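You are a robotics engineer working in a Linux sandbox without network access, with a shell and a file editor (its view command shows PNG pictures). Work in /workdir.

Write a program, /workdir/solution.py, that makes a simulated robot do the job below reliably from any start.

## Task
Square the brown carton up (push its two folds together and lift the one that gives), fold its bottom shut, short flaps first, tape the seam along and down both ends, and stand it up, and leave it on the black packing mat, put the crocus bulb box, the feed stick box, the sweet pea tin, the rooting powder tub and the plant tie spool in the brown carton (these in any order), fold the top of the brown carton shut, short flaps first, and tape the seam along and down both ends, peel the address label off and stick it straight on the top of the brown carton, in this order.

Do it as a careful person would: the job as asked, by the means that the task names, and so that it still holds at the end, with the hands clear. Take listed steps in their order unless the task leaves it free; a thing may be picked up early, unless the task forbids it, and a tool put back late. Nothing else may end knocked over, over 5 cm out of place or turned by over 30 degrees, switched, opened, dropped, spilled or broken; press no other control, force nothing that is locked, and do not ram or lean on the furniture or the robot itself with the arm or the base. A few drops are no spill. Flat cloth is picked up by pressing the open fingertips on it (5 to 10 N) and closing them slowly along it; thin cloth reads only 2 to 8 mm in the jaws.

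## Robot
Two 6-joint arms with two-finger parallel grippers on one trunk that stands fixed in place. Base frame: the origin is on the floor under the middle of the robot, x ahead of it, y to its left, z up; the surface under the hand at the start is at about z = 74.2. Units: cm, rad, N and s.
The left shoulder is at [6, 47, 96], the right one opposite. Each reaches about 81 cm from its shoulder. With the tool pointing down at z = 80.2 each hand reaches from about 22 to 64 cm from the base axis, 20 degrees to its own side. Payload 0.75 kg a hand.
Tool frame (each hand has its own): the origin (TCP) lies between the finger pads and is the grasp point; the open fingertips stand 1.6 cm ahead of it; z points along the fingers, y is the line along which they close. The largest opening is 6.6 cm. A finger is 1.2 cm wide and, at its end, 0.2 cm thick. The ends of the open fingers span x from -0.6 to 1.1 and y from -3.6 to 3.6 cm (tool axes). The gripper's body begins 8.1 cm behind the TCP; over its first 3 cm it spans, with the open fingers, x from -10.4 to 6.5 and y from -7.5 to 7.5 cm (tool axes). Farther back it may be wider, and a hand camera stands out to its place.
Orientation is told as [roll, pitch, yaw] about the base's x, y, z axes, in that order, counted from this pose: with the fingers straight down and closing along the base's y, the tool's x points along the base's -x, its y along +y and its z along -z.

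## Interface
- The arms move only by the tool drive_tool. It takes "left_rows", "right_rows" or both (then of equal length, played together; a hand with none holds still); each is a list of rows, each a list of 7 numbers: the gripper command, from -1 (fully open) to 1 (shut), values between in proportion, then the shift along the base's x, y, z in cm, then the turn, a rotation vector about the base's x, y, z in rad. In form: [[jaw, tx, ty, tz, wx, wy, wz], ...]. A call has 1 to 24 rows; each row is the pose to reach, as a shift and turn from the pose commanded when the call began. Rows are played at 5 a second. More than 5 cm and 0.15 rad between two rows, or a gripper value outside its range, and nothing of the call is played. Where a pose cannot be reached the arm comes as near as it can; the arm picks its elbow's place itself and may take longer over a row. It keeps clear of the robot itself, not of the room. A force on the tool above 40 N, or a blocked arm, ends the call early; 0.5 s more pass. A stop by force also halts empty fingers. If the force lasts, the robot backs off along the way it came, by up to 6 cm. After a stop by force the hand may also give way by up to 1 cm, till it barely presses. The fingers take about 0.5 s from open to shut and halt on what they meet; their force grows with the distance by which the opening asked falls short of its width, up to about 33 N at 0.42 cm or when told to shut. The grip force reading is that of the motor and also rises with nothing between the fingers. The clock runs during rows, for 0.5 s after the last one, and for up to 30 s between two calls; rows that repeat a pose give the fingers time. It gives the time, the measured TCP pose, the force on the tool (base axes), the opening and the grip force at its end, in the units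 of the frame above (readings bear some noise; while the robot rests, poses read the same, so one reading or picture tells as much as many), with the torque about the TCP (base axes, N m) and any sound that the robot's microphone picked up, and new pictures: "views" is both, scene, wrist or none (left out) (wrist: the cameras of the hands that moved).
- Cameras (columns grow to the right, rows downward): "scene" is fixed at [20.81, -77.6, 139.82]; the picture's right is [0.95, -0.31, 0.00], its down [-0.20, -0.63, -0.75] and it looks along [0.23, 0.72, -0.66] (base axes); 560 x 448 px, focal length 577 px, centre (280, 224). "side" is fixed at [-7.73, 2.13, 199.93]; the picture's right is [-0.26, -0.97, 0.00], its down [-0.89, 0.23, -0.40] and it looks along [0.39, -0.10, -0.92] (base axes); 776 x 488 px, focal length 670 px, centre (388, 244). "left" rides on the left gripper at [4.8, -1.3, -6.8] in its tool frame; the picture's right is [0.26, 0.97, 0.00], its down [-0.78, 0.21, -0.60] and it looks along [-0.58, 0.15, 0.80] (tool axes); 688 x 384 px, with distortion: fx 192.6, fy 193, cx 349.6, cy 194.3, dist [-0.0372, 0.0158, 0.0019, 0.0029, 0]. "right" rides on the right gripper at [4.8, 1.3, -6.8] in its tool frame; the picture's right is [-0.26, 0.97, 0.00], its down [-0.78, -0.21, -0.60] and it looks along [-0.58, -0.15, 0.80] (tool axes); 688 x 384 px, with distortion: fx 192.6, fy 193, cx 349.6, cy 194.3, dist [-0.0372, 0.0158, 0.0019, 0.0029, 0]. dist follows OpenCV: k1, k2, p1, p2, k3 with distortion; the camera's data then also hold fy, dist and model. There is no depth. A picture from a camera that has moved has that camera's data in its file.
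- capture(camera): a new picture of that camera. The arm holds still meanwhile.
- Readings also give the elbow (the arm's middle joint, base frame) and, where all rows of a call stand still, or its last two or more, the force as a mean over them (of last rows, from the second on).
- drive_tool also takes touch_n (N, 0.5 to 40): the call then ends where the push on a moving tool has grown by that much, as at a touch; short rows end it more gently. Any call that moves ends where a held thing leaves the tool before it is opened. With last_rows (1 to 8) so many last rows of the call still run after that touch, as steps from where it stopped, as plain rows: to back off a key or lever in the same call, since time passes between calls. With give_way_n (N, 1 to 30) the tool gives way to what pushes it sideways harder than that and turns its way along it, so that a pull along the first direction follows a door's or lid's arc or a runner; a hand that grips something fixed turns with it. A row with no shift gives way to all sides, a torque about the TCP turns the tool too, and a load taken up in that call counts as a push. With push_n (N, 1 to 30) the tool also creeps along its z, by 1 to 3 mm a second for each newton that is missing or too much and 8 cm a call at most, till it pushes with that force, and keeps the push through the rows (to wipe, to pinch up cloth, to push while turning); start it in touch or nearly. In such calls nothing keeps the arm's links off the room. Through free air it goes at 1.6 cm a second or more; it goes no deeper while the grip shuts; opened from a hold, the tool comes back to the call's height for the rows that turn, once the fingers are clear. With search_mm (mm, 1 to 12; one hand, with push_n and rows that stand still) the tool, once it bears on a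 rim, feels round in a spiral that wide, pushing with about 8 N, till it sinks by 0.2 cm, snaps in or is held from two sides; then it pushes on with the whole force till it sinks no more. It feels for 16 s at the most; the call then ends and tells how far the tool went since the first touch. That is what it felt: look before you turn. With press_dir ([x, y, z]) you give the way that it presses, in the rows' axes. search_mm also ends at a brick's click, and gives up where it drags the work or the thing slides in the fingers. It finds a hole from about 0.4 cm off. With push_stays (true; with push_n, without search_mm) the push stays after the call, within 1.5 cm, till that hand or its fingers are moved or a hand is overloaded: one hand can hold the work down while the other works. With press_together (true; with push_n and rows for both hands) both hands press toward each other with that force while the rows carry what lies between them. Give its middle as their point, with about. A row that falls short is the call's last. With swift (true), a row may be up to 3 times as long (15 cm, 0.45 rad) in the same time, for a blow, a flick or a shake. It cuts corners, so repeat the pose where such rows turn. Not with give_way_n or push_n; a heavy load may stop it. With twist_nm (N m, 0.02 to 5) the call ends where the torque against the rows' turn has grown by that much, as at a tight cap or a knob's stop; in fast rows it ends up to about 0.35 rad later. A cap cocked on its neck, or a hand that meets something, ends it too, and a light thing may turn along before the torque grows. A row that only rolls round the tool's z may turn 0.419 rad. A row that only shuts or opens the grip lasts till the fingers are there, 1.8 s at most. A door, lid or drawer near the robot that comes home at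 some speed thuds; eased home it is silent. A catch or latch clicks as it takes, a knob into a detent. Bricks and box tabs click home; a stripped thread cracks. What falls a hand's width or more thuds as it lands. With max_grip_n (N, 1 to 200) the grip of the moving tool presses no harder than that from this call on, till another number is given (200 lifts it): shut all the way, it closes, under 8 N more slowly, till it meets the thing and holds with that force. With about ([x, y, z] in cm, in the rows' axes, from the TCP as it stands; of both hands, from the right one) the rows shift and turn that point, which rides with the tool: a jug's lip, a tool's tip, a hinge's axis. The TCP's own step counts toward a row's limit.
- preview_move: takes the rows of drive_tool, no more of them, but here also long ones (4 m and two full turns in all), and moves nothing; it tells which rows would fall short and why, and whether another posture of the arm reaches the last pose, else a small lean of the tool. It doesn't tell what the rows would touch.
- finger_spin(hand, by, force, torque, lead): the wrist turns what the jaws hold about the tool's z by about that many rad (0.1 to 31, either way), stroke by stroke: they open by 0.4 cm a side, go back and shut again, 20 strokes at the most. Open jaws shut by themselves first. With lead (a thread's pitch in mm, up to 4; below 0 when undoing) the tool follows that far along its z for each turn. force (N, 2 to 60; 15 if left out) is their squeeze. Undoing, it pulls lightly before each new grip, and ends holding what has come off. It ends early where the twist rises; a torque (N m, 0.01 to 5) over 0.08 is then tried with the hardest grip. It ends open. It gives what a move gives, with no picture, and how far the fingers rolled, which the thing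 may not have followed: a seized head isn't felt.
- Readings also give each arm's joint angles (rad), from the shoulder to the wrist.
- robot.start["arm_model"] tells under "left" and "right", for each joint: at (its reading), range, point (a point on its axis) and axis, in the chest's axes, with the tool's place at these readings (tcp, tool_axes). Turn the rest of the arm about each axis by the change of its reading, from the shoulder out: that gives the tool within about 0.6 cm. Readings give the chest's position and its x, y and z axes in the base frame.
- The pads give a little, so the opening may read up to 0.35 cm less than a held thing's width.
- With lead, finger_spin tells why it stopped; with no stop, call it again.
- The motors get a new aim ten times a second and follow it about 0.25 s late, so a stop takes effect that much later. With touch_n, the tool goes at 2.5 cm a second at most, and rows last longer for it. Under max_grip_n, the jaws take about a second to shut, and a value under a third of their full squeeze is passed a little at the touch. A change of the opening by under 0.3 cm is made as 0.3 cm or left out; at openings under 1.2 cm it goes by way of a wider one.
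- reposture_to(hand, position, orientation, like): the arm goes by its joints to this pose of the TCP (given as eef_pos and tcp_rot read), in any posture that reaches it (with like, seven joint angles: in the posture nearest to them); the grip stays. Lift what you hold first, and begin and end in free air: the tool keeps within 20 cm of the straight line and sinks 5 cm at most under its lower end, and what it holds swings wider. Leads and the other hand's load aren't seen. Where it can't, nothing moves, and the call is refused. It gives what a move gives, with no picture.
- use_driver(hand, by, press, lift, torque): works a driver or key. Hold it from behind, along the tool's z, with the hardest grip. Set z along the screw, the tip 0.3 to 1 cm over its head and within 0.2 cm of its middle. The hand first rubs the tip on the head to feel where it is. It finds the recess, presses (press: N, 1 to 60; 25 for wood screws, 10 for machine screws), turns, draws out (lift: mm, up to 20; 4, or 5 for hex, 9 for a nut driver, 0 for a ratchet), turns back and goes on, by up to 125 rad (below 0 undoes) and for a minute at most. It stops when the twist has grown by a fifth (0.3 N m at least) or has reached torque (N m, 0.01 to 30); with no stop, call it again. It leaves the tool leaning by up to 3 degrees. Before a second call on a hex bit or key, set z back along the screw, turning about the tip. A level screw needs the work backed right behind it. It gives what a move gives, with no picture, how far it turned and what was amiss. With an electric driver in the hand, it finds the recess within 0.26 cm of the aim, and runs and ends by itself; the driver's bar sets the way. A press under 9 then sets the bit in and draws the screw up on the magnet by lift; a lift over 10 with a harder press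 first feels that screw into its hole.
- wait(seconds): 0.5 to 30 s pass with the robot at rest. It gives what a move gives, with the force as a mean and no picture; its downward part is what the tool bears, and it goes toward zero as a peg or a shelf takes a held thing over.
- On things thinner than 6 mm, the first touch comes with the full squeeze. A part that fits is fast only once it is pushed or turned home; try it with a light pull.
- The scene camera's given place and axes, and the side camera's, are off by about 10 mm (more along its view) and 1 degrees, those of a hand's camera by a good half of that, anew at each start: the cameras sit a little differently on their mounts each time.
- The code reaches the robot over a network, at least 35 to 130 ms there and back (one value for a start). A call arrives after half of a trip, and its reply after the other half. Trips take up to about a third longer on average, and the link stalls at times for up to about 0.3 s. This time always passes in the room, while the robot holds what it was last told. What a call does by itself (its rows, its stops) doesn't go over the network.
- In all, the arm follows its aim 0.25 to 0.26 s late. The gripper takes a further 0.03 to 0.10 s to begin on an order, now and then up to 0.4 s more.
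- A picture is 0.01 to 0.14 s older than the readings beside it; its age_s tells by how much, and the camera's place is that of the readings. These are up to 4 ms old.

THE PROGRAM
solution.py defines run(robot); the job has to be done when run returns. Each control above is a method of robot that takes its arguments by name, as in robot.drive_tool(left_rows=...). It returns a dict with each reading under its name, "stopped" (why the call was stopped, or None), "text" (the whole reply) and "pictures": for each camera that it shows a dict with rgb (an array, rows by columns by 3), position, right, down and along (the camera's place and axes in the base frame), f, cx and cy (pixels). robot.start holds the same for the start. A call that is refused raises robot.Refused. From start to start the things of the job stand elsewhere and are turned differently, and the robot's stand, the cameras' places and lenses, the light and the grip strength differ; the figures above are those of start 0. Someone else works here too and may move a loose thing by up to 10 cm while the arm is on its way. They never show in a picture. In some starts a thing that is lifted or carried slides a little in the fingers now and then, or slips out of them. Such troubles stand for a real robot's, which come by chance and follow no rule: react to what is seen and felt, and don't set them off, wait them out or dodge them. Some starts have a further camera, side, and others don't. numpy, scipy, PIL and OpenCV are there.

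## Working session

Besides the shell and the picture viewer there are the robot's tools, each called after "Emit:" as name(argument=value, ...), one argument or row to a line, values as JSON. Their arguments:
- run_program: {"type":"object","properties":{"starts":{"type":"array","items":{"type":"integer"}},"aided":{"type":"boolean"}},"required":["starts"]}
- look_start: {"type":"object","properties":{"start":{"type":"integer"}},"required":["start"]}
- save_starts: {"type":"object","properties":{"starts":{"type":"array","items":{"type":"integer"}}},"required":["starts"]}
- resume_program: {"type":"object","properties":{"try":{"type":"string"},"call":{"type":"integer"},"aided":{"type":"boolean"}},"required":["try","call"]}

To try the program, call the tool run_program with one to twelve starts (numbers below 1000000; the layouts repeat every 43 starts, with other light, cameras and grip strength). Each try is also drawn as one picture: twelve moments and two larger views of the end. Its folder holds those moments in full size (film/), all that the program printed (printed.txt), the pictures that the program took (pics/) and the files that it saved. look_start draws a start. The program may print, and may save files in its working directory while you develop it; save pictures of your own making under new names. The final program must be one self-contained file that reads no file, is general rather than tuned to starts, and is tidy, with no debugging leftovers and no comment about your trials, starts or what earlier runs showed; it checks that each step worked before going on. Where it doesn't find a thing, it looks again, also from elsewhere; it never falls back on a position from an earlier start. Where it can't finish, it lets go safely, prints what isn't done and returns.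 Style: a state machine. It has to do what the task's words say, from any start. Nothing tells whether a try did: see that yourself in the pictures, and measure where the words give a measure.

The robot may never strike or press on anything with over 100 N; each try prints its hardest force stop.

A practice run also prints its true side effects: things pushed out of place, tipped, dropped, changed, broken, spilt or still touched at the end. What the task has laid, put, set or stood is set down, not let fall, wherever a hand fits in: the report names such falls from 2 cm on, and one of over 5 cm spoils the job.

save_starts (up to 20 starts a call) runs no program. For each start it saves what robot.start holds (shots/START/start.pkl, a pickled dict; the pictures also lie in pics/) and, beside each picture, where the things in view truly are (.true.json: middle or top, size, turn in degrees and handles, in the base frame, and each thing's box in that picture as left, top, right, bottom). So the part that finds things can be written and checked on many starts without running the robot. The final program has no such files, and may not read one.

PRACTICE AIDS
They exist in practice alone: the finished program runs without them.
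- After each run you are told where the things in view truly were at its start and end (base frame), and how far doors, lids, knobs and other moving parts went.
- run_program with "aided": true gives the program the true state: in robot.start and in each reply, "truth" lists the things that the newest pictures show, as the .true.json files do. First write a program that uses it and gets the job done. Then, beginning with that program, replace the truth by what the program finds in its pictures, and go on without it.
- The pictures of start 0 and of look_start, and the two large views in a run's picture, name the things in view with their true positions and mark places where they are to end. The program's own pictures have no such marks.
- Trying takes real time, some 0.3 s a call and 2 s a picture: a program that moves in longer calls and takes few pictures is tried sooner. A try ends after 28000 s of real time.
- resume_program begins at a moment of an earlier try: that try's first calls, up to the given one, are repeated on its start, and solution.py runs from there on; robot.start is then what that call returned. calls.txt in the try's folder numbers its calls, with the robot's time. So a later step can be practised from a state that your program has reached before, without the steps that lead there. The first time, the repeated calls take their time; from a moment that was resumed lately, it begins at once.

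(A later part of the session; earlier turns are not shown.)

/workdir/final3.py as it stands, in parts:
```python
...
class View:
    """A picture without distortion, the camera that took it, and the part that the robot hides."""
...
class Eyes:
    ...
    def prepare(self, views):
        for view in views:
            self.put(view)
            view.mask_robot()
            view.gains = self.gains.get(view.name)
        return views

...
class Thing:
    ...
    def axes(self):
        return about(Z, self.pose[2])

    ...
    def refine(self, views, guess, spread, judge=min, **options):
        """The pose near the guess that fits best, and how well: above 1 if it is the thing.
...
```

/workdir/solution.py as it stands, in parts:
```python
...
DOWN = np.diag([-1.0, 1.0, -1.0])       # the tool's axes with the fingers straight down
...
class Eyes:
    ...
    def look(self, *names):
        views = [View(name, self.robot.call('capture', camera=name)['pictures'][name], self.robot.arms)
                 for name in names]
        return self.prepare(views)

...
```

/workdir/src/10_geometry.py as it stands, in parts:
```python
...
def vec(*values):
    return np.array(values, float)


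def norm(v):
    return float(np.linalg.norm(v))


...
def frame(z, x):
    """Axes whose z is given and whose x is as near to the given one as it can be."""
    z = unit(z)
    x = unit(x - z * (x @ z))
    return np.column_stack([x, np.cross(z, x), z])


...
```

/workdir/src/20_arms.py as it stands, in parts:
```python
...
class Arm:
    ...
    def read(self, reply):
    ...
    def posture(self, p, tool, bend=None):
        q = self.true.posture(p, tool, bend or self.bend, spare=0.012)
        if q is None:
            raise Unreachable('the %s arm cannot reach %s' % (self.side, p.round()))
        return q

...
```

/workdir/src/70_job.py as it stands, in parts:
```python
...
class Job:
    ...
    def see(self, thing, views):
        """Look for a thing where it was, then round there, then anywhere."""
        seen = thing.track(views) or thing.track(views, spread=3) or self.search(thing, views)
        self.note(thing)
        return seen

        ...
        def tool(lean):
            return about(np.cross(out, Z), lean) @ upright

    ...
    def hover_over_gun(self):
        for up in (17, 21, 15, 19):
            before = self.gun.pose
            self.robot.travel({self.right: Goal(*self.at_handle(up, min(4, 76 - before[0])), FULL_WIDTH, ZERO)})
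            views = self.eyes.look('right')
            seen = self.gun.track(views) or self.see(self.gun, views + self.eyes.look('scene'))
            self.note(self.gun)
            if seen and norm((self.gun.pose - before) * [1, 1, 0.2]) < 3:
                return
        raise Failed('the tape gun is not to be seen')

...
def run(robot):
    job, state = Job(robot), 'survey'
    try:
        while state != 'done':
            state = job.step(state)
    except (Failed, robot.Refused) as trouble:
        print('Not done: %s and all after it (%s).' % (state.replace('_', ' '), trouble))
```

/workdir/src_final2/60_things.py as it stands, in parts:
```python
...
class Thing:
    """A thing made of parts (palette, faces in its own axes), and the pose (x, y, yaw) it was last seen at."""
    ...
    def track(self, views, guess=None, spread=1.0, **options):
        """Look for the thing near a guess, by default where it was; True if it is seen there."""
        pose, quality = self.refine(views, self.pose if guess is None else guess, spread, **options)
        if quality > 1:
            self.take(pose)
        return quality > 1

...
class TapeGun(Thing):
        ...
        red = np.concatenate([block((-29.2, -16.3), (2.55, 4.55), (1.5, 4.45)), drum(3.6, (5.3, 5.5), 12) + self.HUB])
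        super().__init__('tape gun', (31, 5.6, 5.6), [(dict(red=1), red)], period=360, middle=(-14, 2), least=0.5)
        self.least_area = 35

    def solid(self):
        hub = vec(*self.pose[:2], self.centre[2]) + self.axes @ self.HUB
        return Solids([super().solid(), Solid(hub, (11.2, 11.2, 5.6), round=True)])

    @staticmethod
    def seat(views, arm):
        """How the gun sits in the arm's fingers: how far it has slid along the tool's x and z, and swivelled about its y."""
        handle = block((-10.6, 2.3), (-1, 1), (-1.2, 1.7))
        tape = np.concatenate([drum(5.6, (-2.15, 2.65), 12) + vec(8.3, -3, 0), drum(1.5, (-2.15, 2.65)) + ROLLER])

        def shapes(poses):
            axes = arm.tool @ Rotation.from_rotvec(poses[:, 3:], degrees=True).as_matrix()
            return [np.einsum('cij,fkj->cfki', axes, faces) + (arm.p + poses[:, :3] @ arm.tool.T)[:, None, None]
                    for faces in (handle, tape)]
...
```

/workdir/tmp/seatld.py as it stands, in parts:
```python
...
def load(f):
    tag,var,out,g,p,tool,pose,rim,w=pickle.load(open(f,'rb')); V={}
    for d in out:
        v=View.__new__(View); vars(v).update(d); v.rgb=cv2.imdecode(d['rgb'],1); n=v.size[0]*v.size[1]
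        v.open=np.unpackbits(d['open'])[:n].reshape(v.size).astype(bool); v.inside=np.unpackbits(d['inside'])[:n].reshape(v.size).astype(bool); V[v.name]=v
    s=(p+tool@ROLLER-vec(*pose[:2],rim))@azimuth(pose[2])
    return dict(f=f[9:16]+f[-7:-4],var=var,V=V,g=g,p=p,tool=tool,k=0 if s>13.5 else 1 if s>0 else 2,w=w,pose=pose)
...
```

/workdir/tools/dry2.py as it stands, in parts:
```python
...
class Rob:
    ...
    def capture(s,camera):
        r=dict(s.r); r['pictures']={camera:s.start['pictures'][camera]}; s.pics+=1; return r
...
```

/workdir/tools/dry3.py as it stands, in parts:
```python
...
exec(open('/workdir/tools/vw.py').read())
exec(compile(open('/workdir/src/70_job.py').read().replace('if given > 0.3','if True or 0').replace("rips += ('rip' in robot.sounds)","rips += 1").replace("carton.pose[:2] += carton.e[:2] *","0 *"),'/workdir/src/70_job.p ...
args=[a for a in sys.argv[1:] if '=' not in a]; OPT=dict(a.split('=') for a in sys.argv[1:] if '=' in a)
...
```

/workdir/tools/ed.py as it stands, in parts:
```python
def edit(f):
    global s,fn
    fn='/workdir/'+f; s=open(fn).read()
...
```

View /workdir/tmp/a.png

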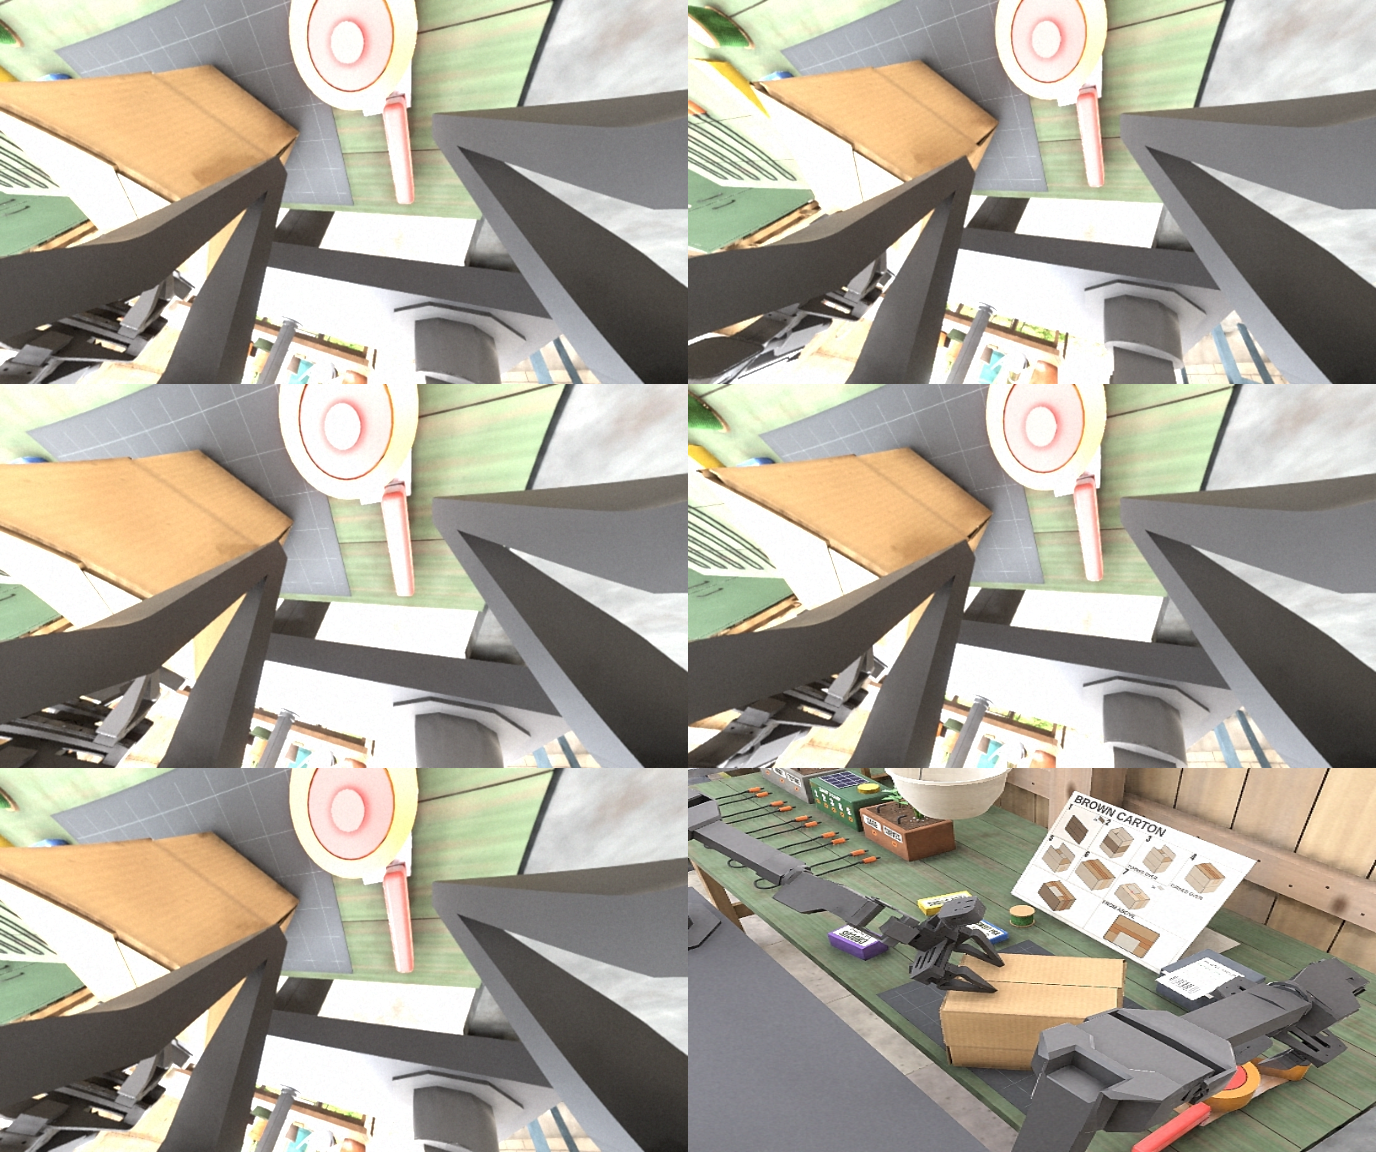

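```bash
cd /workdir; sed -n 1,110p src/40_cameras.py; cat runs/219_start160/pics/234_right.json; ls tools; sed -n 1,94p src/20_arms.py
```

```text
# ---------------------------------------------------------------------------- cameras

TABLE_Z, MAT_Z = 74.0, 74.2
STAND = Solid((0, 0, 76), (41, 120, 12))
FINGER_HULL = np.array([[x, y, z] for xs, ys, z in (((-.75, .75), (-.1, .4), 1.75), ((-4.5, 2.9), (-.1, 4), -8.1))
                        for x in xs for y in ys])


class View:
    """A picture without distortion, the camera that took it, and the part that the robot hides."""

    def __init__(self, name, picture, arms):
        self.name = name
        self.matrix = np.array([[picture['f'], 0, picture['cx'] - 0.5],
                                [0, picture.get('fy', picture['f']), picture['cy'] - 0.5], [0, 0, 1]])
        distortion = np.array(picture.get('dist', np.zeros(5)), float)
        self.rgb = cv2.undistort(np.ascontiguousarray(picture['rgb']), self.matrix, distortion)
        self.size = self.rgb.shape[:2]
        self.inside = cv2.undistort(np.full(self.size, 255, np.uint8), self.matrix, distortion) == 255
        self.arms = {arm.side: (arm.true, arm.q, arm.width) for arm in arms}
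        self.place = self.axes = self.open = self.gains = self.colours = None

    def homogeneous(self, points):
        return (points - self.place) @ (self.axes @ self.matrix.T)

    def pixels(self, points):
        h = self.homogeneous(points)
        return h[..., :2] / np.maximum(h[..., 2:], 1e-3)

    def own_rays(self, pixels):
        rays = np.concatenate([pixels, np.ones(pixels.shape[:-1] + (1,))], -1) @ np.linalg.inv(self.matrix).T
        return rays / np.linalg.norm(rays, axis=-1, keepdims=True)

    def sample(self, image, points):
        """The image's values at those of the points that are in open view, and which these are."""
        u, v = self.pixels(points).round().astype(int).T
        seen = (u >= 0) & (v >= 0) & (u < self.size[1]) & (v < self.size[0]) & (self.homogeneous(points)[:, 2] > 1)
        seen[seen] = self.open[v[seen], u[seen]]
        return image[v[seen], u[seen]], seen

    def cover(self, mask, corners):
        """Set the mask where the convex hull of the corners shows."""
        shares = np.linspace(0, 1, 12)[:, None, None, None]
        points = (corners[:, None] * shares + corners * (1 - shares)).reshape(-1, 3)
        points = points[self.homogeneous(points)[:, 2] > 0.4]
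        if len(points):
            cv2.fillConvexPoly(mask, cv2.convexHull(self.pixels(points).round().astype(np.int32)), 1)

    def mask_robot(self):
        hidden = np.zeros(self.size, np.uint8)
        self.cover(hidden, STAND.corners())
        for side, (linkage, q, width) in self.arms.items():
            p, tool, _, (shoulder, _, elbow, wrist, _, _) = linkage.chain(q)
            for way in (1, -1):
                self.cover(hidden, p + ((FINGER_HULL + Y * width / 2) * [1, way, 1]) @ tool.T)
            if side != self.name:
                for x, y, z in (((-4, 4), 7.8, (-8, -12)), ((-10.8, 7), 3.8, (-7.5, -14)), ((3, 7), 3.8, (-6, -9))):
                    self.cover(hidden, p + np.array([[a, b, c] for a in x for b in (-y, y) for c in z]) @ tool.T)
                cube = np.vstack([np.eye(3), -np.eye(3), CUBE * 1.15])
                for a, b, radius in ((p - 15 * tool[:, 2], wrist, 4.6), (wrist, elbow, 5.2), (elbow, shoulder, 7)):
                    self.cover(hidden, np.vstack([a + radius * cube, b + radius * cube]))
        self.open = self.inside & (cv2.dilate(hidden, np.ones((5, 5))) == 0)


class Eyes:
    """Takes pictures and knows where the cameras truly are."""

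    def __init__(self, robot):
        self.robot = robot
        self.mounts = {}                # a hand's camera in tool axes, a fixed one in the base frame
        for name, picture in robot.link.start['pictures'].items():
            place = vec(*picture['position'])
            axes = frame(picture['along'], vec(*picture['right']))
            for arm in robot.arms:
                if arm.side == name:
                    place, axes = (place - arm.p) @ arm.tool, arm.tool.T @ axes
            self.mounts[name] = (place, axes)
        self.fixed = [name for name in self.mounts if name not in SIGN]
        self.gains = {}                 # against each camera's colour cast

    def look(self, *names):
        views = [View(name, self.robot.call('capture', camera=name)['pictures'][name], self.robot.arms)
                 for name in names]
        return self.prepare(views)

    def prepare(self, views):
        for view in views:
            self.put(view)
            view.mask_robot()
            view.gains = self.gains.get(view.name)
        return views

    def put(self, view):
        """Place the view's camera. Returns how it shifts and turns with its mount, joints and shoulder."""
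        view.place, view.axes = place, axes = self.mounts[view.name]
        if view.name not in SIGN:
            return np.eye(6)
        linkage, q, _ = view.arms[view.name]
        p, tool = linkage.forward(q)
        view.place, view.axes = p + tool @ place, tool @ axes
        by_shoulder = np.eye(6)
        by_shoulder[:3, 3:] = np.cross(np.eye(3), view.place - linkage.shoulder).T
        return np.hstack([np.kron(np.eye(2), tool), linkage.jacobian(q, place), by_shoulder])

    def calibrate(self, views):
        """Adjust the arms' geometry and the camera mounts till the views agree on their common features.

        Returns for each camera how many of its features then agree.
        """
        view_of, point_of, rays = feature_tracks(views)
{"position": [51.98, -40.5, 98.95], "right": [-0.1792, -0.953, -0.2444], "down": [-0.7603, -0.0235, 0.6491], "along": [-0.6243, 0.3021, -0.7204], "f": 192.6, "cx": 349.6, "cy": 194.3, "fy": 193.0, "dist": [-0.0372, 0.0158, 0.0019, 0.0029, 0], "model": "radial", "age_s": 0.118}base.py
common.py
dq.py
dry.py
dry2.py
dry3.py
drystub.py
ed.py
ends.py
fitb.py
fitc.py
flaps.py
fric.py
fric2.py
fric3.py
gunmap.py
last.py
last.sh
ld.py
lg.py
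m.py
mont.py
pic.py
plot.py
reachmap.py
rect.py
st.py
stiff.py
summ.py
summ2.py
vw.py
# ---------------------------------------------------------------------------- arm control

STIFFNESS = vec(86, 265, 227, 70, 75, 15)                   # of the joints, N m / rad
FRICTION = {'left': vec(.0051, .0098, .0083, .0025, .0022, .006),       # by which they trail, rad
            'right': vec(.0062, .0062, .0098, .0025, .0022, .003)}
SAG = {'left': vec(.007, .002, .009, .001), 'right': vec(.0005, -.0005, .006, .0027)}
SOFTNESS = vec(1, 1, 1, 3.3, 3, 3)
ROW_SHIFT, ROW_TURN = 4.9, 0.147

Goal = namedtuple('Goal', 'place tool opening point', defaults=(FULL_WIDTH, TIP))


class Arm:
    """One arm: where it truly is, where it should be, and the command that brings it there.

    The arm is built a little differently from what the robot is told, sags, and trails by friction.
    All poses here are true ones; only `aim`, the pose last commanded, is in the robot's own terms.
    """

    def __init__(self, side, reply):
        self.side = side
        self.told, self.true = Linkage(side), Linkage(side)
        self.bias = np.zeros(6)         # what is left of the trailing, learned in free air
        self.drift = np.zeros(6)        # the way each joint last went, -1 to 1
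        self.point = TIP                # of the tool: places and forces are told for it
        self.empty_hand()
        self.read(reply)
        self.opening = self.width
        self.restart()

    def empty_hand(self):
        self.load, self.carried = (0.0, ZERO), np.zeros((0, 4))

    def read(self, reply):
        def reading(name):
            return np.array(reply[self.side + '_' + name], float)
        tool = Rotation.from_euler('xyz', reading('tcp_rot')).as_matrix() @ DOWN
        coarse = np.delete(reading('joint angles'), 2)
        fine = self.told.inverse(reading('eef_pos'), tool, coarse)
        self.q = fine if fine is not None and norm(fine - coarse) < 0.05 else coarse
        self.p, self.tool = self.true.forward(self.q)
        self.width = float(reading('gripper_width'))

    def restart(self, aim=None):
        """Go on from where the arm stands, under a command that may be only roughly known."""
        self.aim, self.unsure = aim or self.told.forward(self.q), aim is None
        self.goal, self.goal_q, self.force = (self.p, self.tool), self.q.copy(), ZERO
        self.drift = np.zeros(6)

    def correct(self, change):
        """Take in a change of the joints' offsets and of the shoulder's place and axes."""
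        true = self.true
        true.offset, true.shoulder = true.offset + change[:6], true.shoulder + change[6:9]
        true.axes = rotation(change[9:]) @ true.axes
        (self.p, self.tool), self.goal = true.forward(self.q), true.forward(self.goal_q)

    def learn(self):
        """Put down to the model whatever the arm, resting in free air, is off its goal."""
        error = self.q - self.goal_q
        if self.unsure:
            self.aim = self.told.forward(self.told.inverse(*self.aim, self.q) + error)
        else:
            self.bias = self.bias + error
        self.goal_q, self.unsure = self.q.copy(), False

    @property
    def bend(self):
        return np.sign(self.goal_q[4])

    @property
    def at(self):
        return self.p + self.tool @ self.point

    @property
    def wanted(self):
        return self.goal[0] + self.goal[1] @ self.point

    def posture(self, p, tool, bend=None):
        q = self.true.posture(p, tool, bend or self.bend, spare=0.012)
        if q is None:
            raise Unreachable('the %s arm cannot reach %s' % (self.side, p.round()))
        return q

    def sag(self, q):
        p, tool, axes, places = self.true.chain(q)
        masses = np.array([places[2], places[3], places[3] + 10 * tool[:, 2],
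                           places[3] + 10 * tool[:, 0], p + tool @ self.load[1]])
        levers = (np.cross(masses[:, None] - places, -Z) * axes).sum(2) / 30
        levers[0, 2:] = levers[1, 3:] = 0
        return SOFTNESS * (np.r_[SAG[self.side], self.load[0]] @ levers)

    def line(self, *stops, step=3.0, opening=None):
        """Rows (opening, TCP, axes, force) that lead the tool's point straight through the stops.
```

```bash
cd /workdir; cat > tmp/gunsee.py <<'E'
import sys,glob,json,pickle,base64,zlib,types,os
import numpy as np,cv2
from multiprocessing import Pool
src=''.join(open(f).read() for f in sorted(glob.glob('src/*.py')))
m=types.ModuleType('solmod'); sys.modules['solmod']=m; exec(src,m.__dict__); globals().update({k:v for k,v in m.__dict__.items() if not k.startswith('__')})
np.set_printoptions(suppress=True,precision=1,linewidth=200)
def view_of(job,png,gain=1.0):
    j=json.load(open(png[:-3]+'json')); rgb=cv2.imread(png)[:,:,::-1].astype(float)
    j['rgb']=np.clip(rgb*gain,0,255).astype(np.uint8)
    R=job.right; axes=frame(j['along'],vec(*j['right'])); ma=frame(vec(-0.58,-0.15,0.80),vec(-0.26,0.97,0)); tool=axes@ma.T; p=vec(*j['position'])-tool@vec(4.8,1.3,-6.8)
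    R.q=R.told.posture(p,tool,-1,spare=0.0); R.width=6.6
    if R.q is None: return
    return job.eyes.prepare([View('right',j,job.robot.arms)])[0]
PAL=eval(sys.argv[1])
def one(run):
    S=pickle.load(open(run+'/states.pkl','rb')); out=[]
    job=pickle.loads(zlib.decompress(base64.b64decode(S[sorted(S)[min(1,len(S)-1)]][2])))[2]
    for png in sorted(glob.glob(run+'/pics/*_right.png')):
        j=json.load(open(png[:-3]+'json'))
        if not (norm(vec(*j['along'])-[-0.62,0.3,-0.72])<0.25 and j['position'][1]<-28 and 95<j['position'][2]<105): continue
        if len(out)>=2: break
        for gain in (1,1.2,1.4):
            v=view_of(job,png,gain)
            if v is None: break
            r=[]
            for pal in PAL:
                job.gun.palettes=(pal,); r.append(job.gun.refine([v],job.gun.pose,1.0))
            if gain==1: ref=r[0][0] if r[0][1]>1 else job.gun.pose; out.append('%s %s %s'%(run[5:],png[-13:-10],ref))
            out[-1]+=' |'+' '.join('q%.1f%s'%(q,(p-ref)) for p,q in r)
    return out
if __name__=='__main__':
    runs=[r for p in sys.argv[2:] for r in sorted(glob.glob('runs/%s*'%p)) if os.path.exists(r+'/states.pkl')]
    with Pool(os.cpu_count()) as P:
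        for o in P.map(one,runs):
            for l in o[:1]: print(l)
E
nproc; time python3 tmp/gunsee.py "[dict(red=1),dict(red=1,pale=0.4),dict(red=1,pale=1)]" 219 218
```

```text
2
219_start160 234 [ 62.  -39.8   4.5] |q0.4[ 4.4 -1.6 -4. ] q0.8[0.3 0.1 0. ] q1.0[0.1 0.3 0.3] |q0.0[ 5.4 -2.4  3.5] q0.6[0.3 0.5 0.9] q0.8[-0.2  0.8  1.6] |q0.0[ 5.4 -2.4  3.5] q0.5[0.1 0.4 0.8] q0.7[-0.6  0.5  1.2]
218_start153 172 [ 67.5 -43.   10. ] |q1.8[0. 0. 0.] q1.7[-0.  -0.  -0.1] q1.7[-0.  -0.  -0.2] |q1.8[0.  0.  0.1] q1.7[-0.  0. -0.] q1.7[ 0.   0.  -0.1] |q1.6[0.1 0.4 1.8] q1.5[0. 0. 0.] q1.4[ 0.  0. -0.]
218_start158 235 [ 57.7 -44.8   4.5] |q1.7[0. 0. 0.] q1.7[-0.  -0.  -0.1] q1.7[-0.  -0.  -0.2] |q1.7[-0.   0.   0.1] q1.5[-0.  0. -0.] q1.4[-0.  -0.  -0.2] |q0.5[-0.1  0.2  0.7] q0.7[-0.   0.1  0.3] q0.8[-0.   0.1  0. ]
218_start160 036 [ 61.8 -41.7  -2.6] |q1.2[0. 0. 0.] q1.4[-0.1 -0.1 -0.6] q1.4[-0.1 -0.1 -0.8] |q0.1[ 5.  -0.1 11.5] q0.8[ 0.2  0.1 -0.2] q0.9[-1.3  1.   1.8] |q0.0[ 5.2 -0.3 11.1] q0.6[-0.1  0.5  0.5] q0.8[-1.4  0.9  1.2]
218_start164 206 [ 57.7 -49.7   5. ] |q1.7[0. 0. 0.] q1.7[-0.  -0.  -0.1] q1.7[-0.  -0.1 -0.3] |q1.7[-0.   0.   0.2] q1.7[-0.   0.   0.1] q1.6[-0.  -0.  -0.2] |q0.9[0.1 0.1 0.8] q1.1[0.  0.1 0.3] q1.2[0.  0.  0.1]
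218_start165 238 [ 58.7 -45.7   1.6] |q1.8[0. 0. 0.] q1.7[-0.  -0.  -0.2] q1.7[-0.  -0.1 -0.5] |q1.5[0.  0.1 0.4] q1.4[0.  0.  0.1] q1.4[ 0.  -0.1 -0.3] |q0.4[0.4 1.3 6.2] q0.7[0.1 0.  0. ] q0.8[ 0.  -0.  -0.2]
218_start166 213 [ 58.8 -49.4   2.7] |q1.7[0. 0. 0.] q1.7[-0.  -0.  -0.1] q1.7[-0.  -0.  -0.2] |q1.7[0.  0.  0.1] q1.7[0. 0. 0.] q1.6[-0.  -0.  -0.1] |q0.9[0.1 0.2 0.9] q1.0[0.  0.1 0.4] q1.1[0.  0.1 0.1]
218_start167 210 [ 57.9 -39.8   4.7] |q1.7[0. 0. 0.] q1.7[ 0.  -0.  -0.1] q1.7[ 0.  -0.  -0.2] |q1.7[0.1 0.  0.1] q1.7[ 0.1  0.  -0. ] q1.6[ 0.1 -0.  -0.1] |q1.1[0.4 0.9 4.6] q1.3[0.1 0.1 0.2] q1.3[0.1 0.  0.1]
218_start168 224 [ 57.4 -44.7   4.4] |q1.7[0. 0. 0.] q1.7[-0.  -0.  -0.1] q1.7[-0.  -0.  -0.2] |q1.7[0. 0. 0.] q1.7[-0.  -0.  -0.1] q1.6[-0.  -0.  -0.1] |q1.6[0.  0.1 0.4] q1.5[0.  0.1 0.2] q1.4[0.1 0.  0.1]
218_start169 188 [ 63.1 -44.4   4.9] |q1.8[0. 0. 0.] q1.8[-0.  -0.  -0.1] q1.7[-0.  -0.1 -0.3] |q1.8[0.  0.  0.2] q1.7[ 0.  -0.  -0.1] q1.6[ 0.  -0.  -0.2] |q0.9[0.1 0.2 0.8] q1.2[0.1 0.  0.1] q1.3[ 0.  -0.  -0.1]
218_start170 215 [ 56.3 -48.7   0.2] |q1.7[0. 0. 0.] q1.7[-0.  -0.  -0.1] q1.7[-0.  -0.  -0.1] |q1.7[-0.  0.  0.] q1.7[0. 0. 0.] q1.6[ 0.  0. -0.] |q1.1[-0.   0.   0.4] q1.0[0.  0.1 0.3] q1.0[0.1 0.1 0.2]
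real	0m34.494s
user	1m1.538s
sys	0m0.311s
```

```bash
cd /workdir; cat > tmp/e.py <<'E'
exec(open('tools/ed.py').read())
edit('src/60_things.py')
rep('''    @staticmethod
    def seat(views, arm):''','''    def track_in_glare(self, views):
        """Look for the gun, round where it was, in pictures so bright that its red is washed out."""
        faded = Thing(self.name, self.size, [(dict(red=1, pale=0.6), self.faces[0])], least=0.27)
        faded.pose, faded.least_area = self.pose, self.least_area
        seen = faded.track(views, spread=2)
        self.pose = faded.pose
        return seen

    @staticmethod
    def seat(views, arm):''')
edit('src/70_job.py')
rep('''            seen = self.gun.track(views) or self.see(self.gun, views + self.eyes.look('scene'))
''','''            seen = (self.gun.track(views) or self.see(self.gun, views + self.eyes.look('scene'))
                    or self.gun.track_in_glare(views))
''')
E
python3 tmp/e.py; cat tools/ed.py; grep -n "track_in_glare" src/*.py
./mk -r 218_start160 seal:0 FIRST=x_seal SIDE=1 QUIET=0 ARMS=r tmp/guns2.py
cat >> solution.py <<'E'
_run0=run
def run(robot):
    if robot.start['clock']<400: return _run0(robot)
    rep=robot.start; print(rep['right_gripper_width'],rep['right_gripper_force'],rep['right_eef_pos'],rep['right_tcp_rot'])
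    tool=Rotation.from_euler('xyz',rep['right_tcp_rot']).as_matrix()@DOWN
    for cam in ('right','scene'):
        r=robot.capture(camera=cam)
        for g in r.get('truth') or []:
            if 'gun' in g['name']: print(g,(vec(*g['handles'][0])-rep['right_eef_pos'])@tool,(vec(*g['centre'])-rep['right_eef_pos'])@tool)
E
```

```text
def edit(f):
    global s,fn
    fn='/workdir/'+f; s=open(fn).read()
def rep(a,b,count=1):
    global s
    assert s.count(a)==count,(s.count(a),a)
    s=s.replace(a,b); open(fn,'w').write(s)
def cut(a,b,new):
    "replace from a up to (not including) b"
    global s
    assert s.count(a)==1,(s.count(a),a)
    i=s.index(a); j=s.index(b,i+len(a)) if b else len(s)
    s=s[:i]+new+s[j:]; open(fn,'w').write(s)
src/60_things.py:106:    def track_in_glare(self, views):
src/70_job.py:743:                    or self.gun.track_in_glare(views))
218_start160 170; 
```

Emit:
resume_program(
  try="218_start160",
  call=170,
  aided=true,
)

```text
start 160: the program ran to its end; ended at 417 s after 111 calls; force stops 0; side effects: sw carton front bottom is still touched; sw gun is still touched; picture: runs/221_start160/film.png
truly, at the start (base frame, cm): brown carton middle [43.5, 0.5, 74.4], turned -90.0 degrees; black packing mat top [43.5, -7.0, 74.2], turned 90.0 degrees; crocus bulb box middle [33.9, 31.4, 76.0], turned 103.0 degrees; brown carton inside top [39.0, 0.5, 82.0], turned -90.0 degrees; feed stick box middle [61.5, 7.4, 75.3], turned 82.0 degrees; sweet pea tin middle [53.8, 21.5, 75.1], turned -87.0 degrees; rooting powder tub middle [60.6, -4.6, 76.1], turned -166.0 degrees; plant tie spool middle [62.4, 21.8, 76.0], turned -41.0 degrees; address label middle [66.5, -17.0, 81.5], turned -90.0 degrees;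 cream windowsill pot middle [46.0, -74.0, 79.0], turned -75.0 degrees; slate windowsill pot middle [45.5, -88.0, 79.0], turned -75.0 degrees; hanging planter middle [62.0, 41.0, 121.1], turned 90.0 degrees; terracotta windowsill pot middle [60.0, -74.0, 79.0], turned -75.0 degrees; brown carton left bottom flap middle [35.0, 4.0, 75.0], turned to 0.0 degrees (shut 90.0, open 0.0); brown carton left wall middle [43.5, 4.0, 75.0], turned to 2.0 degrees (shut 90.0, open 0.0); brown carton front bottom flap middle [34.6, 0.5, 74.4], turned to 0.0 degrees (shut 90.0, open 0.0)
truly, at the end (base frame, cm): brown carton middle [45.4, -5.6, 86.8], turned 136.0 degrees; crocus bulb box middle [33.9, 31.4, 76.0], turned 103.0 degrees; brown carton inside top [40.0, -11.1, 91.3], turned 136.0 degrees; feed stick box middle [55.2, 36.0, 75.2], turned 167.0 degrees; sweet pea tin middle [53.8, 21.5, 75.1], turned -87.0 degrees; rooting powder tub middle [43.2, 24.3, 76.0], turned -128.0 degrees; plant tie spool middle [62.4, 21.8, 76.0], turned -41.0 degrees; address label middle [66.5, -17.0, 81.5], turned -90.0 degrees; brown carton front bottom flap middle [42.7, -8.3, 91.9], turned to 90.4 degrees (shut 90.0, open 0.0); red tape gun middle [23.3, 6.0, 110.5], turned -55.0 degrees; brown carton left bottom flap middle [45.2, -15.9, 91.2], turned to 95.2 degrees (shut 90.0, open 0.0); brown carton back bottom flap middle [36.9, -13.4, 91.9], turned to 90.2 degrees (shut 90.0, open 0.0); brown carton right bottom flap middle [34.4, -5.8, 91.2], turned to 95.2 degrees (shut 90.0, open 0.0); brown carton left wall middle [47.8, -18.7, 86.8], turned to 87.5 degrees (shut 90.0, open 0.0); brown carton right wall middle [31.8, -3.0, 86.8], turned to 87.5 degrees (shut 90.0, open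 0.0); brown carton back wall middle [34.2, -16.1, 86.8], turned to 92.5 degrees (shut 90.0, open 0.0)
truly, parts that move: brown carton left bottom flap turns from 90 (shut) to 0 (open) degrees: 0 at the start, 0 to 95.3 on the way, 95.2 at the end; brown carton left wall turns from 90 (shut) to 0 (open) degrees: 2 at the start, 2 to 87.5 on the way, 87.5 at the end; brown carton front bottom flap turns from 90 (shut) to 0 (open) degrees: 0 at the start, -0.8 to 90.5 on the way, 90.4 at the end; brown carton back bottom flap turns from 90 (shut) to 0 (open) degrees: -1.4 at the start, -1.4 to 90.5 on the way, 90.2 at the end; brown carton right bottom flap turns from 90 (shut) to 0 (open) degrees: 96.5 at the start, 95.2 to 96.5 on the way, 95.2 at the end; brown carton right wall turns from 90 (shut) to 0 (open) degrees: 87.4 at the start, 87.4 to 87.5 on the way, 87.5 at the end; brown carton back wall turns from 90 (shut) to 0 (open) degrees: 92.6 at the start, 92.5 to 92.6 on the way, 92.5 at the end; brown carton front top flap turns from 90 (shut) to 0 (open) degrees: 0.5 at the start, 0.4 to 3.3 on the way, 1.5 at the end
21:31:56 42:F8.6/6.9@43,L6.3 54:F8.9/6.5@58,L6.4 66:F9.4/6.8@71,L6.4 78:F10.8/7.7@86,L6.3 90:F12.0/11.3@88,L6.3
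 end #281 t416 real 109
```

Emit:
resume_program(
  try="218_start167",
  call=265,
  aided=true,
)

```text
start 167: the program ran to its end; ended at 424 s after 2 calls; force stops 0; side effects: sw carton back bottom is still touched; sw carton front bottom is still touched; sw gun is still touched; picture: runs/222_start167/film.png
truly, at the start (base frame, cm): brown carton middle [38.5, 0.5, 74.4], turned -90.0 degrees; black packing mat top [38.5, -7.0, 74.2], turned 90.0 degrees; crocus bulb box middle [42.2, 19.1, 76.1], turned 167.0 degrees; brown carton inside top [34.0, 0.5, 82.0], turned -90.0 degrees; feed stick box middle [40.1, 32.0, 75.2], turned 94.0 degrees; sweet pea tin middle [56.8, 1.0, 75.2], turned -118.0 degrees; rooting powder tub middle [51.4, 30.5, 76.0], turned -148.0 degrees; plant tie spool middle [54.8, 9.7, 76.2], turned -179.0 degrees; address label middle [61.5, -17.0, 81.5], turned -90.0 degrees; hanging planter middle [57.0, 41.0, 121.1], turned 90.0 degrees; brown carton back bottom flap middle [29.6, -14.5, 75.3], turned to 0.0 degrees (shut 90.0, open 0.0); brown carton back wall middle [38.5, -14.5, 75.3], turned to 178.0 degrees (shut 90.0, open 0.0); brown carton front bottom flap middle [29.6, 0.5, 74.4], turned to 0.0 degrees (shut 90.0, open 0.0); brown carton back top flap middle [47.4, -14.5, 75.3], turned to 0.0 degrees (shut 90.0, open 0.0); brown carton left bottom flap middle [30.0, 4.0, 75.0], turned to 0.0 degrees (shut 90.0, open 0.0); brown carton left wall middle [38.5, 4.0, 75.0], turned to 2.0 degrees (shut 90.0, open 0.0)
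truly, at the end (base frame, cm): brown carton middle [42.2, -5.4, 86.8], turned 137.0 degrees; black packing mat top [38.5, -7.0, 74.2], turned 90.0 degrees; crocus bulb box middle [42.2, 19.1, 76.1], turned 167.0 degrees; feed stick box middle [40.1, 32.0, 75.2], turned 94.0 degrees; sweet pea tin middle [29.4, 27.5, 75.1], turned -40.0 degrees; rooting powder tub middle [51.4, 30.5, 76.0], turned -148.0 degrees; plant tie spool middle [54.8, 9.7, 76.2], turned -179.0 degrees; address label middle [61.5, -17.0, 81.5], turned -90.0 degrees; brown carton right bottom flap middle [31.3, -5.8, 91.1], turned to 95.5 degrees (shut 90.0, open 0.0); brown carton back bottom flap middle [33.9, -13.4, 91.9], turned to 90.5 degrees (shut 90.0, open 0.0); brown carton front bottom flap middle [39.6, -8.1, 91.9], turned to 90.5 degrees (shut 90.0, open 0.0); red tape gun middle [57.8, -47.2, 93.7], turned -50.0 degrees; brown carton right wall middle [28.6, -3.1, 86.8], turned to 87.9 degrees (shut 90.0, open 0.0); brown carton back wall middle [31.3, -16.1, 86.8], turned to 92.1 degrees (shut 90.0, open 0.0); brown carton left bottom flap middle [42.2, -15.7, 91.1], turned to 96.1 degrees (shut 90.0, open 0.0); brown carton right top flap middle [28.7, -3.0, 78.3], turned to -0.0 degrees (shut 90.0, open 0.0)
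truly, parts that move: brown carton back bottom flap turns from 90 (shut) to 0 (open) degrees: 0 at the start, -1.4 to 90.6 on the way, 90.5 at the end; brown carton back wall turns from 90 (shut) to 0 (open) degrees: 178 at the start, 45 to 178 on the way, 92.1 at the end; brown carton front bottom flap turns from 90 (shut) to 0 (open) degrees: 0 at the start, 0 to 90.5 on the way, 90.5 at the end; brown carton back top flap turns from 90 (shut) to 0 (open) degrees: 0 at the start, -0.9 to 9.5 on the way, 2.5 at the end; brown carton left bottom flap turns from 90 (shut) to 0 (open) degrees: 0 at the start, 0 to 161.4 on the way, 96.1 at the end; brown carton left wall turns from 90 (shut) to 0 (open) degrees: 2 at the start, 2 to 135 on the way, 87.9 at the end; brown carton left top flap turns from 90 (shut) to 0 (open) degrees: 0 at the start, 0 to 0 on the way, 0 at the end; brown carton front top flap turns from 90 (shut) to 0 (open) degrees: 0 at the start, -0.2 to 3.4 on the way, 2.8 at the end
1.8 32.9 [58.21, -43.85, 97.13] [-1.396, -1.25, 2.149]
{'name': 'red tape gun', 'centre': [57.8, -47.2, 93.7], 'size': [30.7, 12.5, 5.8], 'yaw': -50.0, 'tilt': 88, 'foot_top_z': [77.0, 110.4], 'handles': [[54.3, -43.4, 101.7]]} [-5.1  1.5 -2.8] [ 4.1 -1.  -2.4]
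{'name': 'red tape gun', 'centre': [57.8, -47.2, 93.7], 'size': [30.7, 12.5, 5.8], 'yaw': -50.0, 'tilt': 88, 'foot_top_z': [77.1, 110.4], 'handles': [[54.3, -43.4, 101.7]]} [-5.1  1.5 -2.8] [ 4.1 -1.  -2.4]
```

```bash
cd /workdir; grep -v "#flap" runs/221_start160/log.txt | cut -c1-150 | tail -50
```

```text
== #170 t278 r0 x_seal
#181 right down r[-0.2 -0.4 -0.3] F[ 1  0 17] w6.6 _[45.1 -5.9 86.8] y136 t90 bbf90 bw92 fbf1 ftf2 lbf95 lw87 rbf95
42:F8.6/6.9@43,L6.3 54:F8.9/6.5@58,L6.4 66:F9.4/6.8@71,L6.4 78:F10.8/7.7@86,L6.3 90:F12.0/11.3@88,L6.3
#190 down r[-0.2 -0.4 -0.3] F[ 1 -1 14] w6.6 _[45.1 -5.9 86.8] y136 t90 bbf90 bw92 fbf90 lbf95 lw87 rbf95 rw87
#194 held r[-0.  -0.2 -0.4] F[5 5 0] w6.6 _[45.1 -5.9 86.8] y136 t90 bbf90 bw92 fbf90 lbf95 lw87 rbf95 rw87
#198 see carton [ 39.7 -10.7 -45.3   1.2  90.   90.  101.8  90. ] q1.3 moved 0.2 carton off [ 0.6 -0.4  1.3]_[45.1 -5.9 86.8] y136 t90 bbf90 bw92 fbf9
#202 see tape gun [ 63.3 -40.8   2.7] q0.7 moved 1.6 None
#203 see tape gun [ 63.3 -40.7   2.8] q0.7 moved 1.5 None
#203 see tape gun [ 78.  -40.7  -2.3] q0.4 moved 16.0 None
#203 see tape gun [ 74.2 -37.3   6.3] q0.6 moved 0.6 None
#203 see tape gun [ 62.  -39.7   4.8] q1.6 moved 0.1 None
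#208 gun r[-0.1 -0.2 -0.1] F[5 2 0] w2.1 _[45.1 -5.9 86.8] y136 t90 bbf90 bw92 fbf90 lbf95 rbf95 rtf0 rw87
#214 up r[-0.1  0.4 -0.8] F[  0  -1 -10] w1.9 _[45.1 -5.9 86.8] y136 t90 bbf90 bw92 fbf90 lbf95 rbf95 rtf0 rw87
#lags 12.399999999999995 [-2 -2 -2 -2  1  4]
#229 [12.3 -0.1 -3.3] rel [ 12.2   0.7  -4.1 -49.6  -3.2] F [ 3  4 -7] w1.85 carton off [-0.  -0.4  1.3]
#232 [12.2 -0.1 -3.3] rel [ 12.1   0.8  -3.9 -50.3  -3.6] F [ 5  3 -7] w1.85 carton off [-0.  -0.4  1.3]
#235 [12.1 -0.1 -3.3] rel [ 12.2   0.9  -4.  -50.   -4.1] F [ 6  3 -7] w1.85 carton off [-0.  -0.4  1.3]
  #236 heard rip
#238 [12.  -0.1 -3.2] rel [ 12.3   0.5  -4.3 -49.3  -2.8] F [ 5  2 -6] w1.85 carton off [-0.  -0.4  1.3]
#stroke 1 5.5 0
  #239 heard rip
#241 [11.7  0.   0.5] rel [ 12.2   0.8  -1.1 -48.6  -2.8] F [  6   0 -10] w1.93 carton off [-0.  -0.4  1.3]
#244 [11.9  0.   0.4] rel [ 12.3   0.8  -0.8 -48.6  -2.8] F [ 2  3 -9] w1.88 carton off [-0.  -0.4  1.3]
#247 [10.7 -0.1  2.9] rel [ 11.4   0.8   2.1 -10.2  -0.9] F [ 4  8 -5] w1.82 carton off [-0.  -0.4  1.3]
  #249 heard rip
#251 [9.5 0.1 2. ] rel [10.   1.   1.4 -9.4 -1.7] F [ 1  1 10] w1.85 carton off [-0.1 -0.5  1.3]
  #252 heard rrip
#254 [ 3.5 -0.1  1.9] rel [ 3.9  0.5  1.3 -4.7  0.4] F [3 3 6] w1.85 carton off [-0.  -0.6  1.3]
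  #255 heard rip
  #257 heard rrrip
#259 [-9.1 -0.   1.8] rel [-8.3  0.5  1.4 24.4  0.7] F [ 4 -4  3] w1.82 carton off [-0.1 -0.2  1.3]
#261 tilt -50 70 70 r[-0.1  0.1  0.1] F[ 0 -5  3] w1.8 _[45.2 -5.7 86.8] y136 t90 bbf90 bw92 fbf90 lbf95 lw87 rbf95 rw87
  #262 heard rip
#264 [-14.9   0.   -0.6] rel [-13.9   0.2  -0.5  70.1   3.1] F [ 6 -5 -2] w1.82 carton off [-0.   0.   1.3]
#lags 13.399999999999995 [-1 -3 -1 -1  2  5]
#stroke -1 4.5 0
  #272 heard rip
#274 [-11.8  -0.   -3.9] rel [-13.1  -2.5  -4.5  70.   10.4] F [-4  0  0] w1.88 carton off [1.6 0.  1.3]
#277 [-11.9   0.   -4.3] rel [-13.3  -2.5  -5.   68.6  10.5] F [ 1 -1  0] w1.88 carton off [1.6 0.  1.3]
  #278 heard snap
#281 [-22.    0.1   4.1] rel [-22.9  -0.5   3.7  23.7   4.5] F [-3  1 -8] w1.85 carton off [1.6 0.  1.3]
end #281 t416 real 109
```

```bash
cd /workdir; ./mkfinal; cp solution.py final4.py; rm -rf src_final4; cp -r src src_final4; wc solution.py; grep -n "dbg\|print(" solution.py; awk 'length>125' solution.py | wc -l; python3 -m pyflakes solution.py 2>/dev/null | head
```

```text
2242 lines
  2242  14433 115843 solution.py
2228:                print('%s: %s' % (state, trouble))
2242:        print('Not done: %s and all after it (%s).' % (state.replace('_', ' '), trouble))
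1
```

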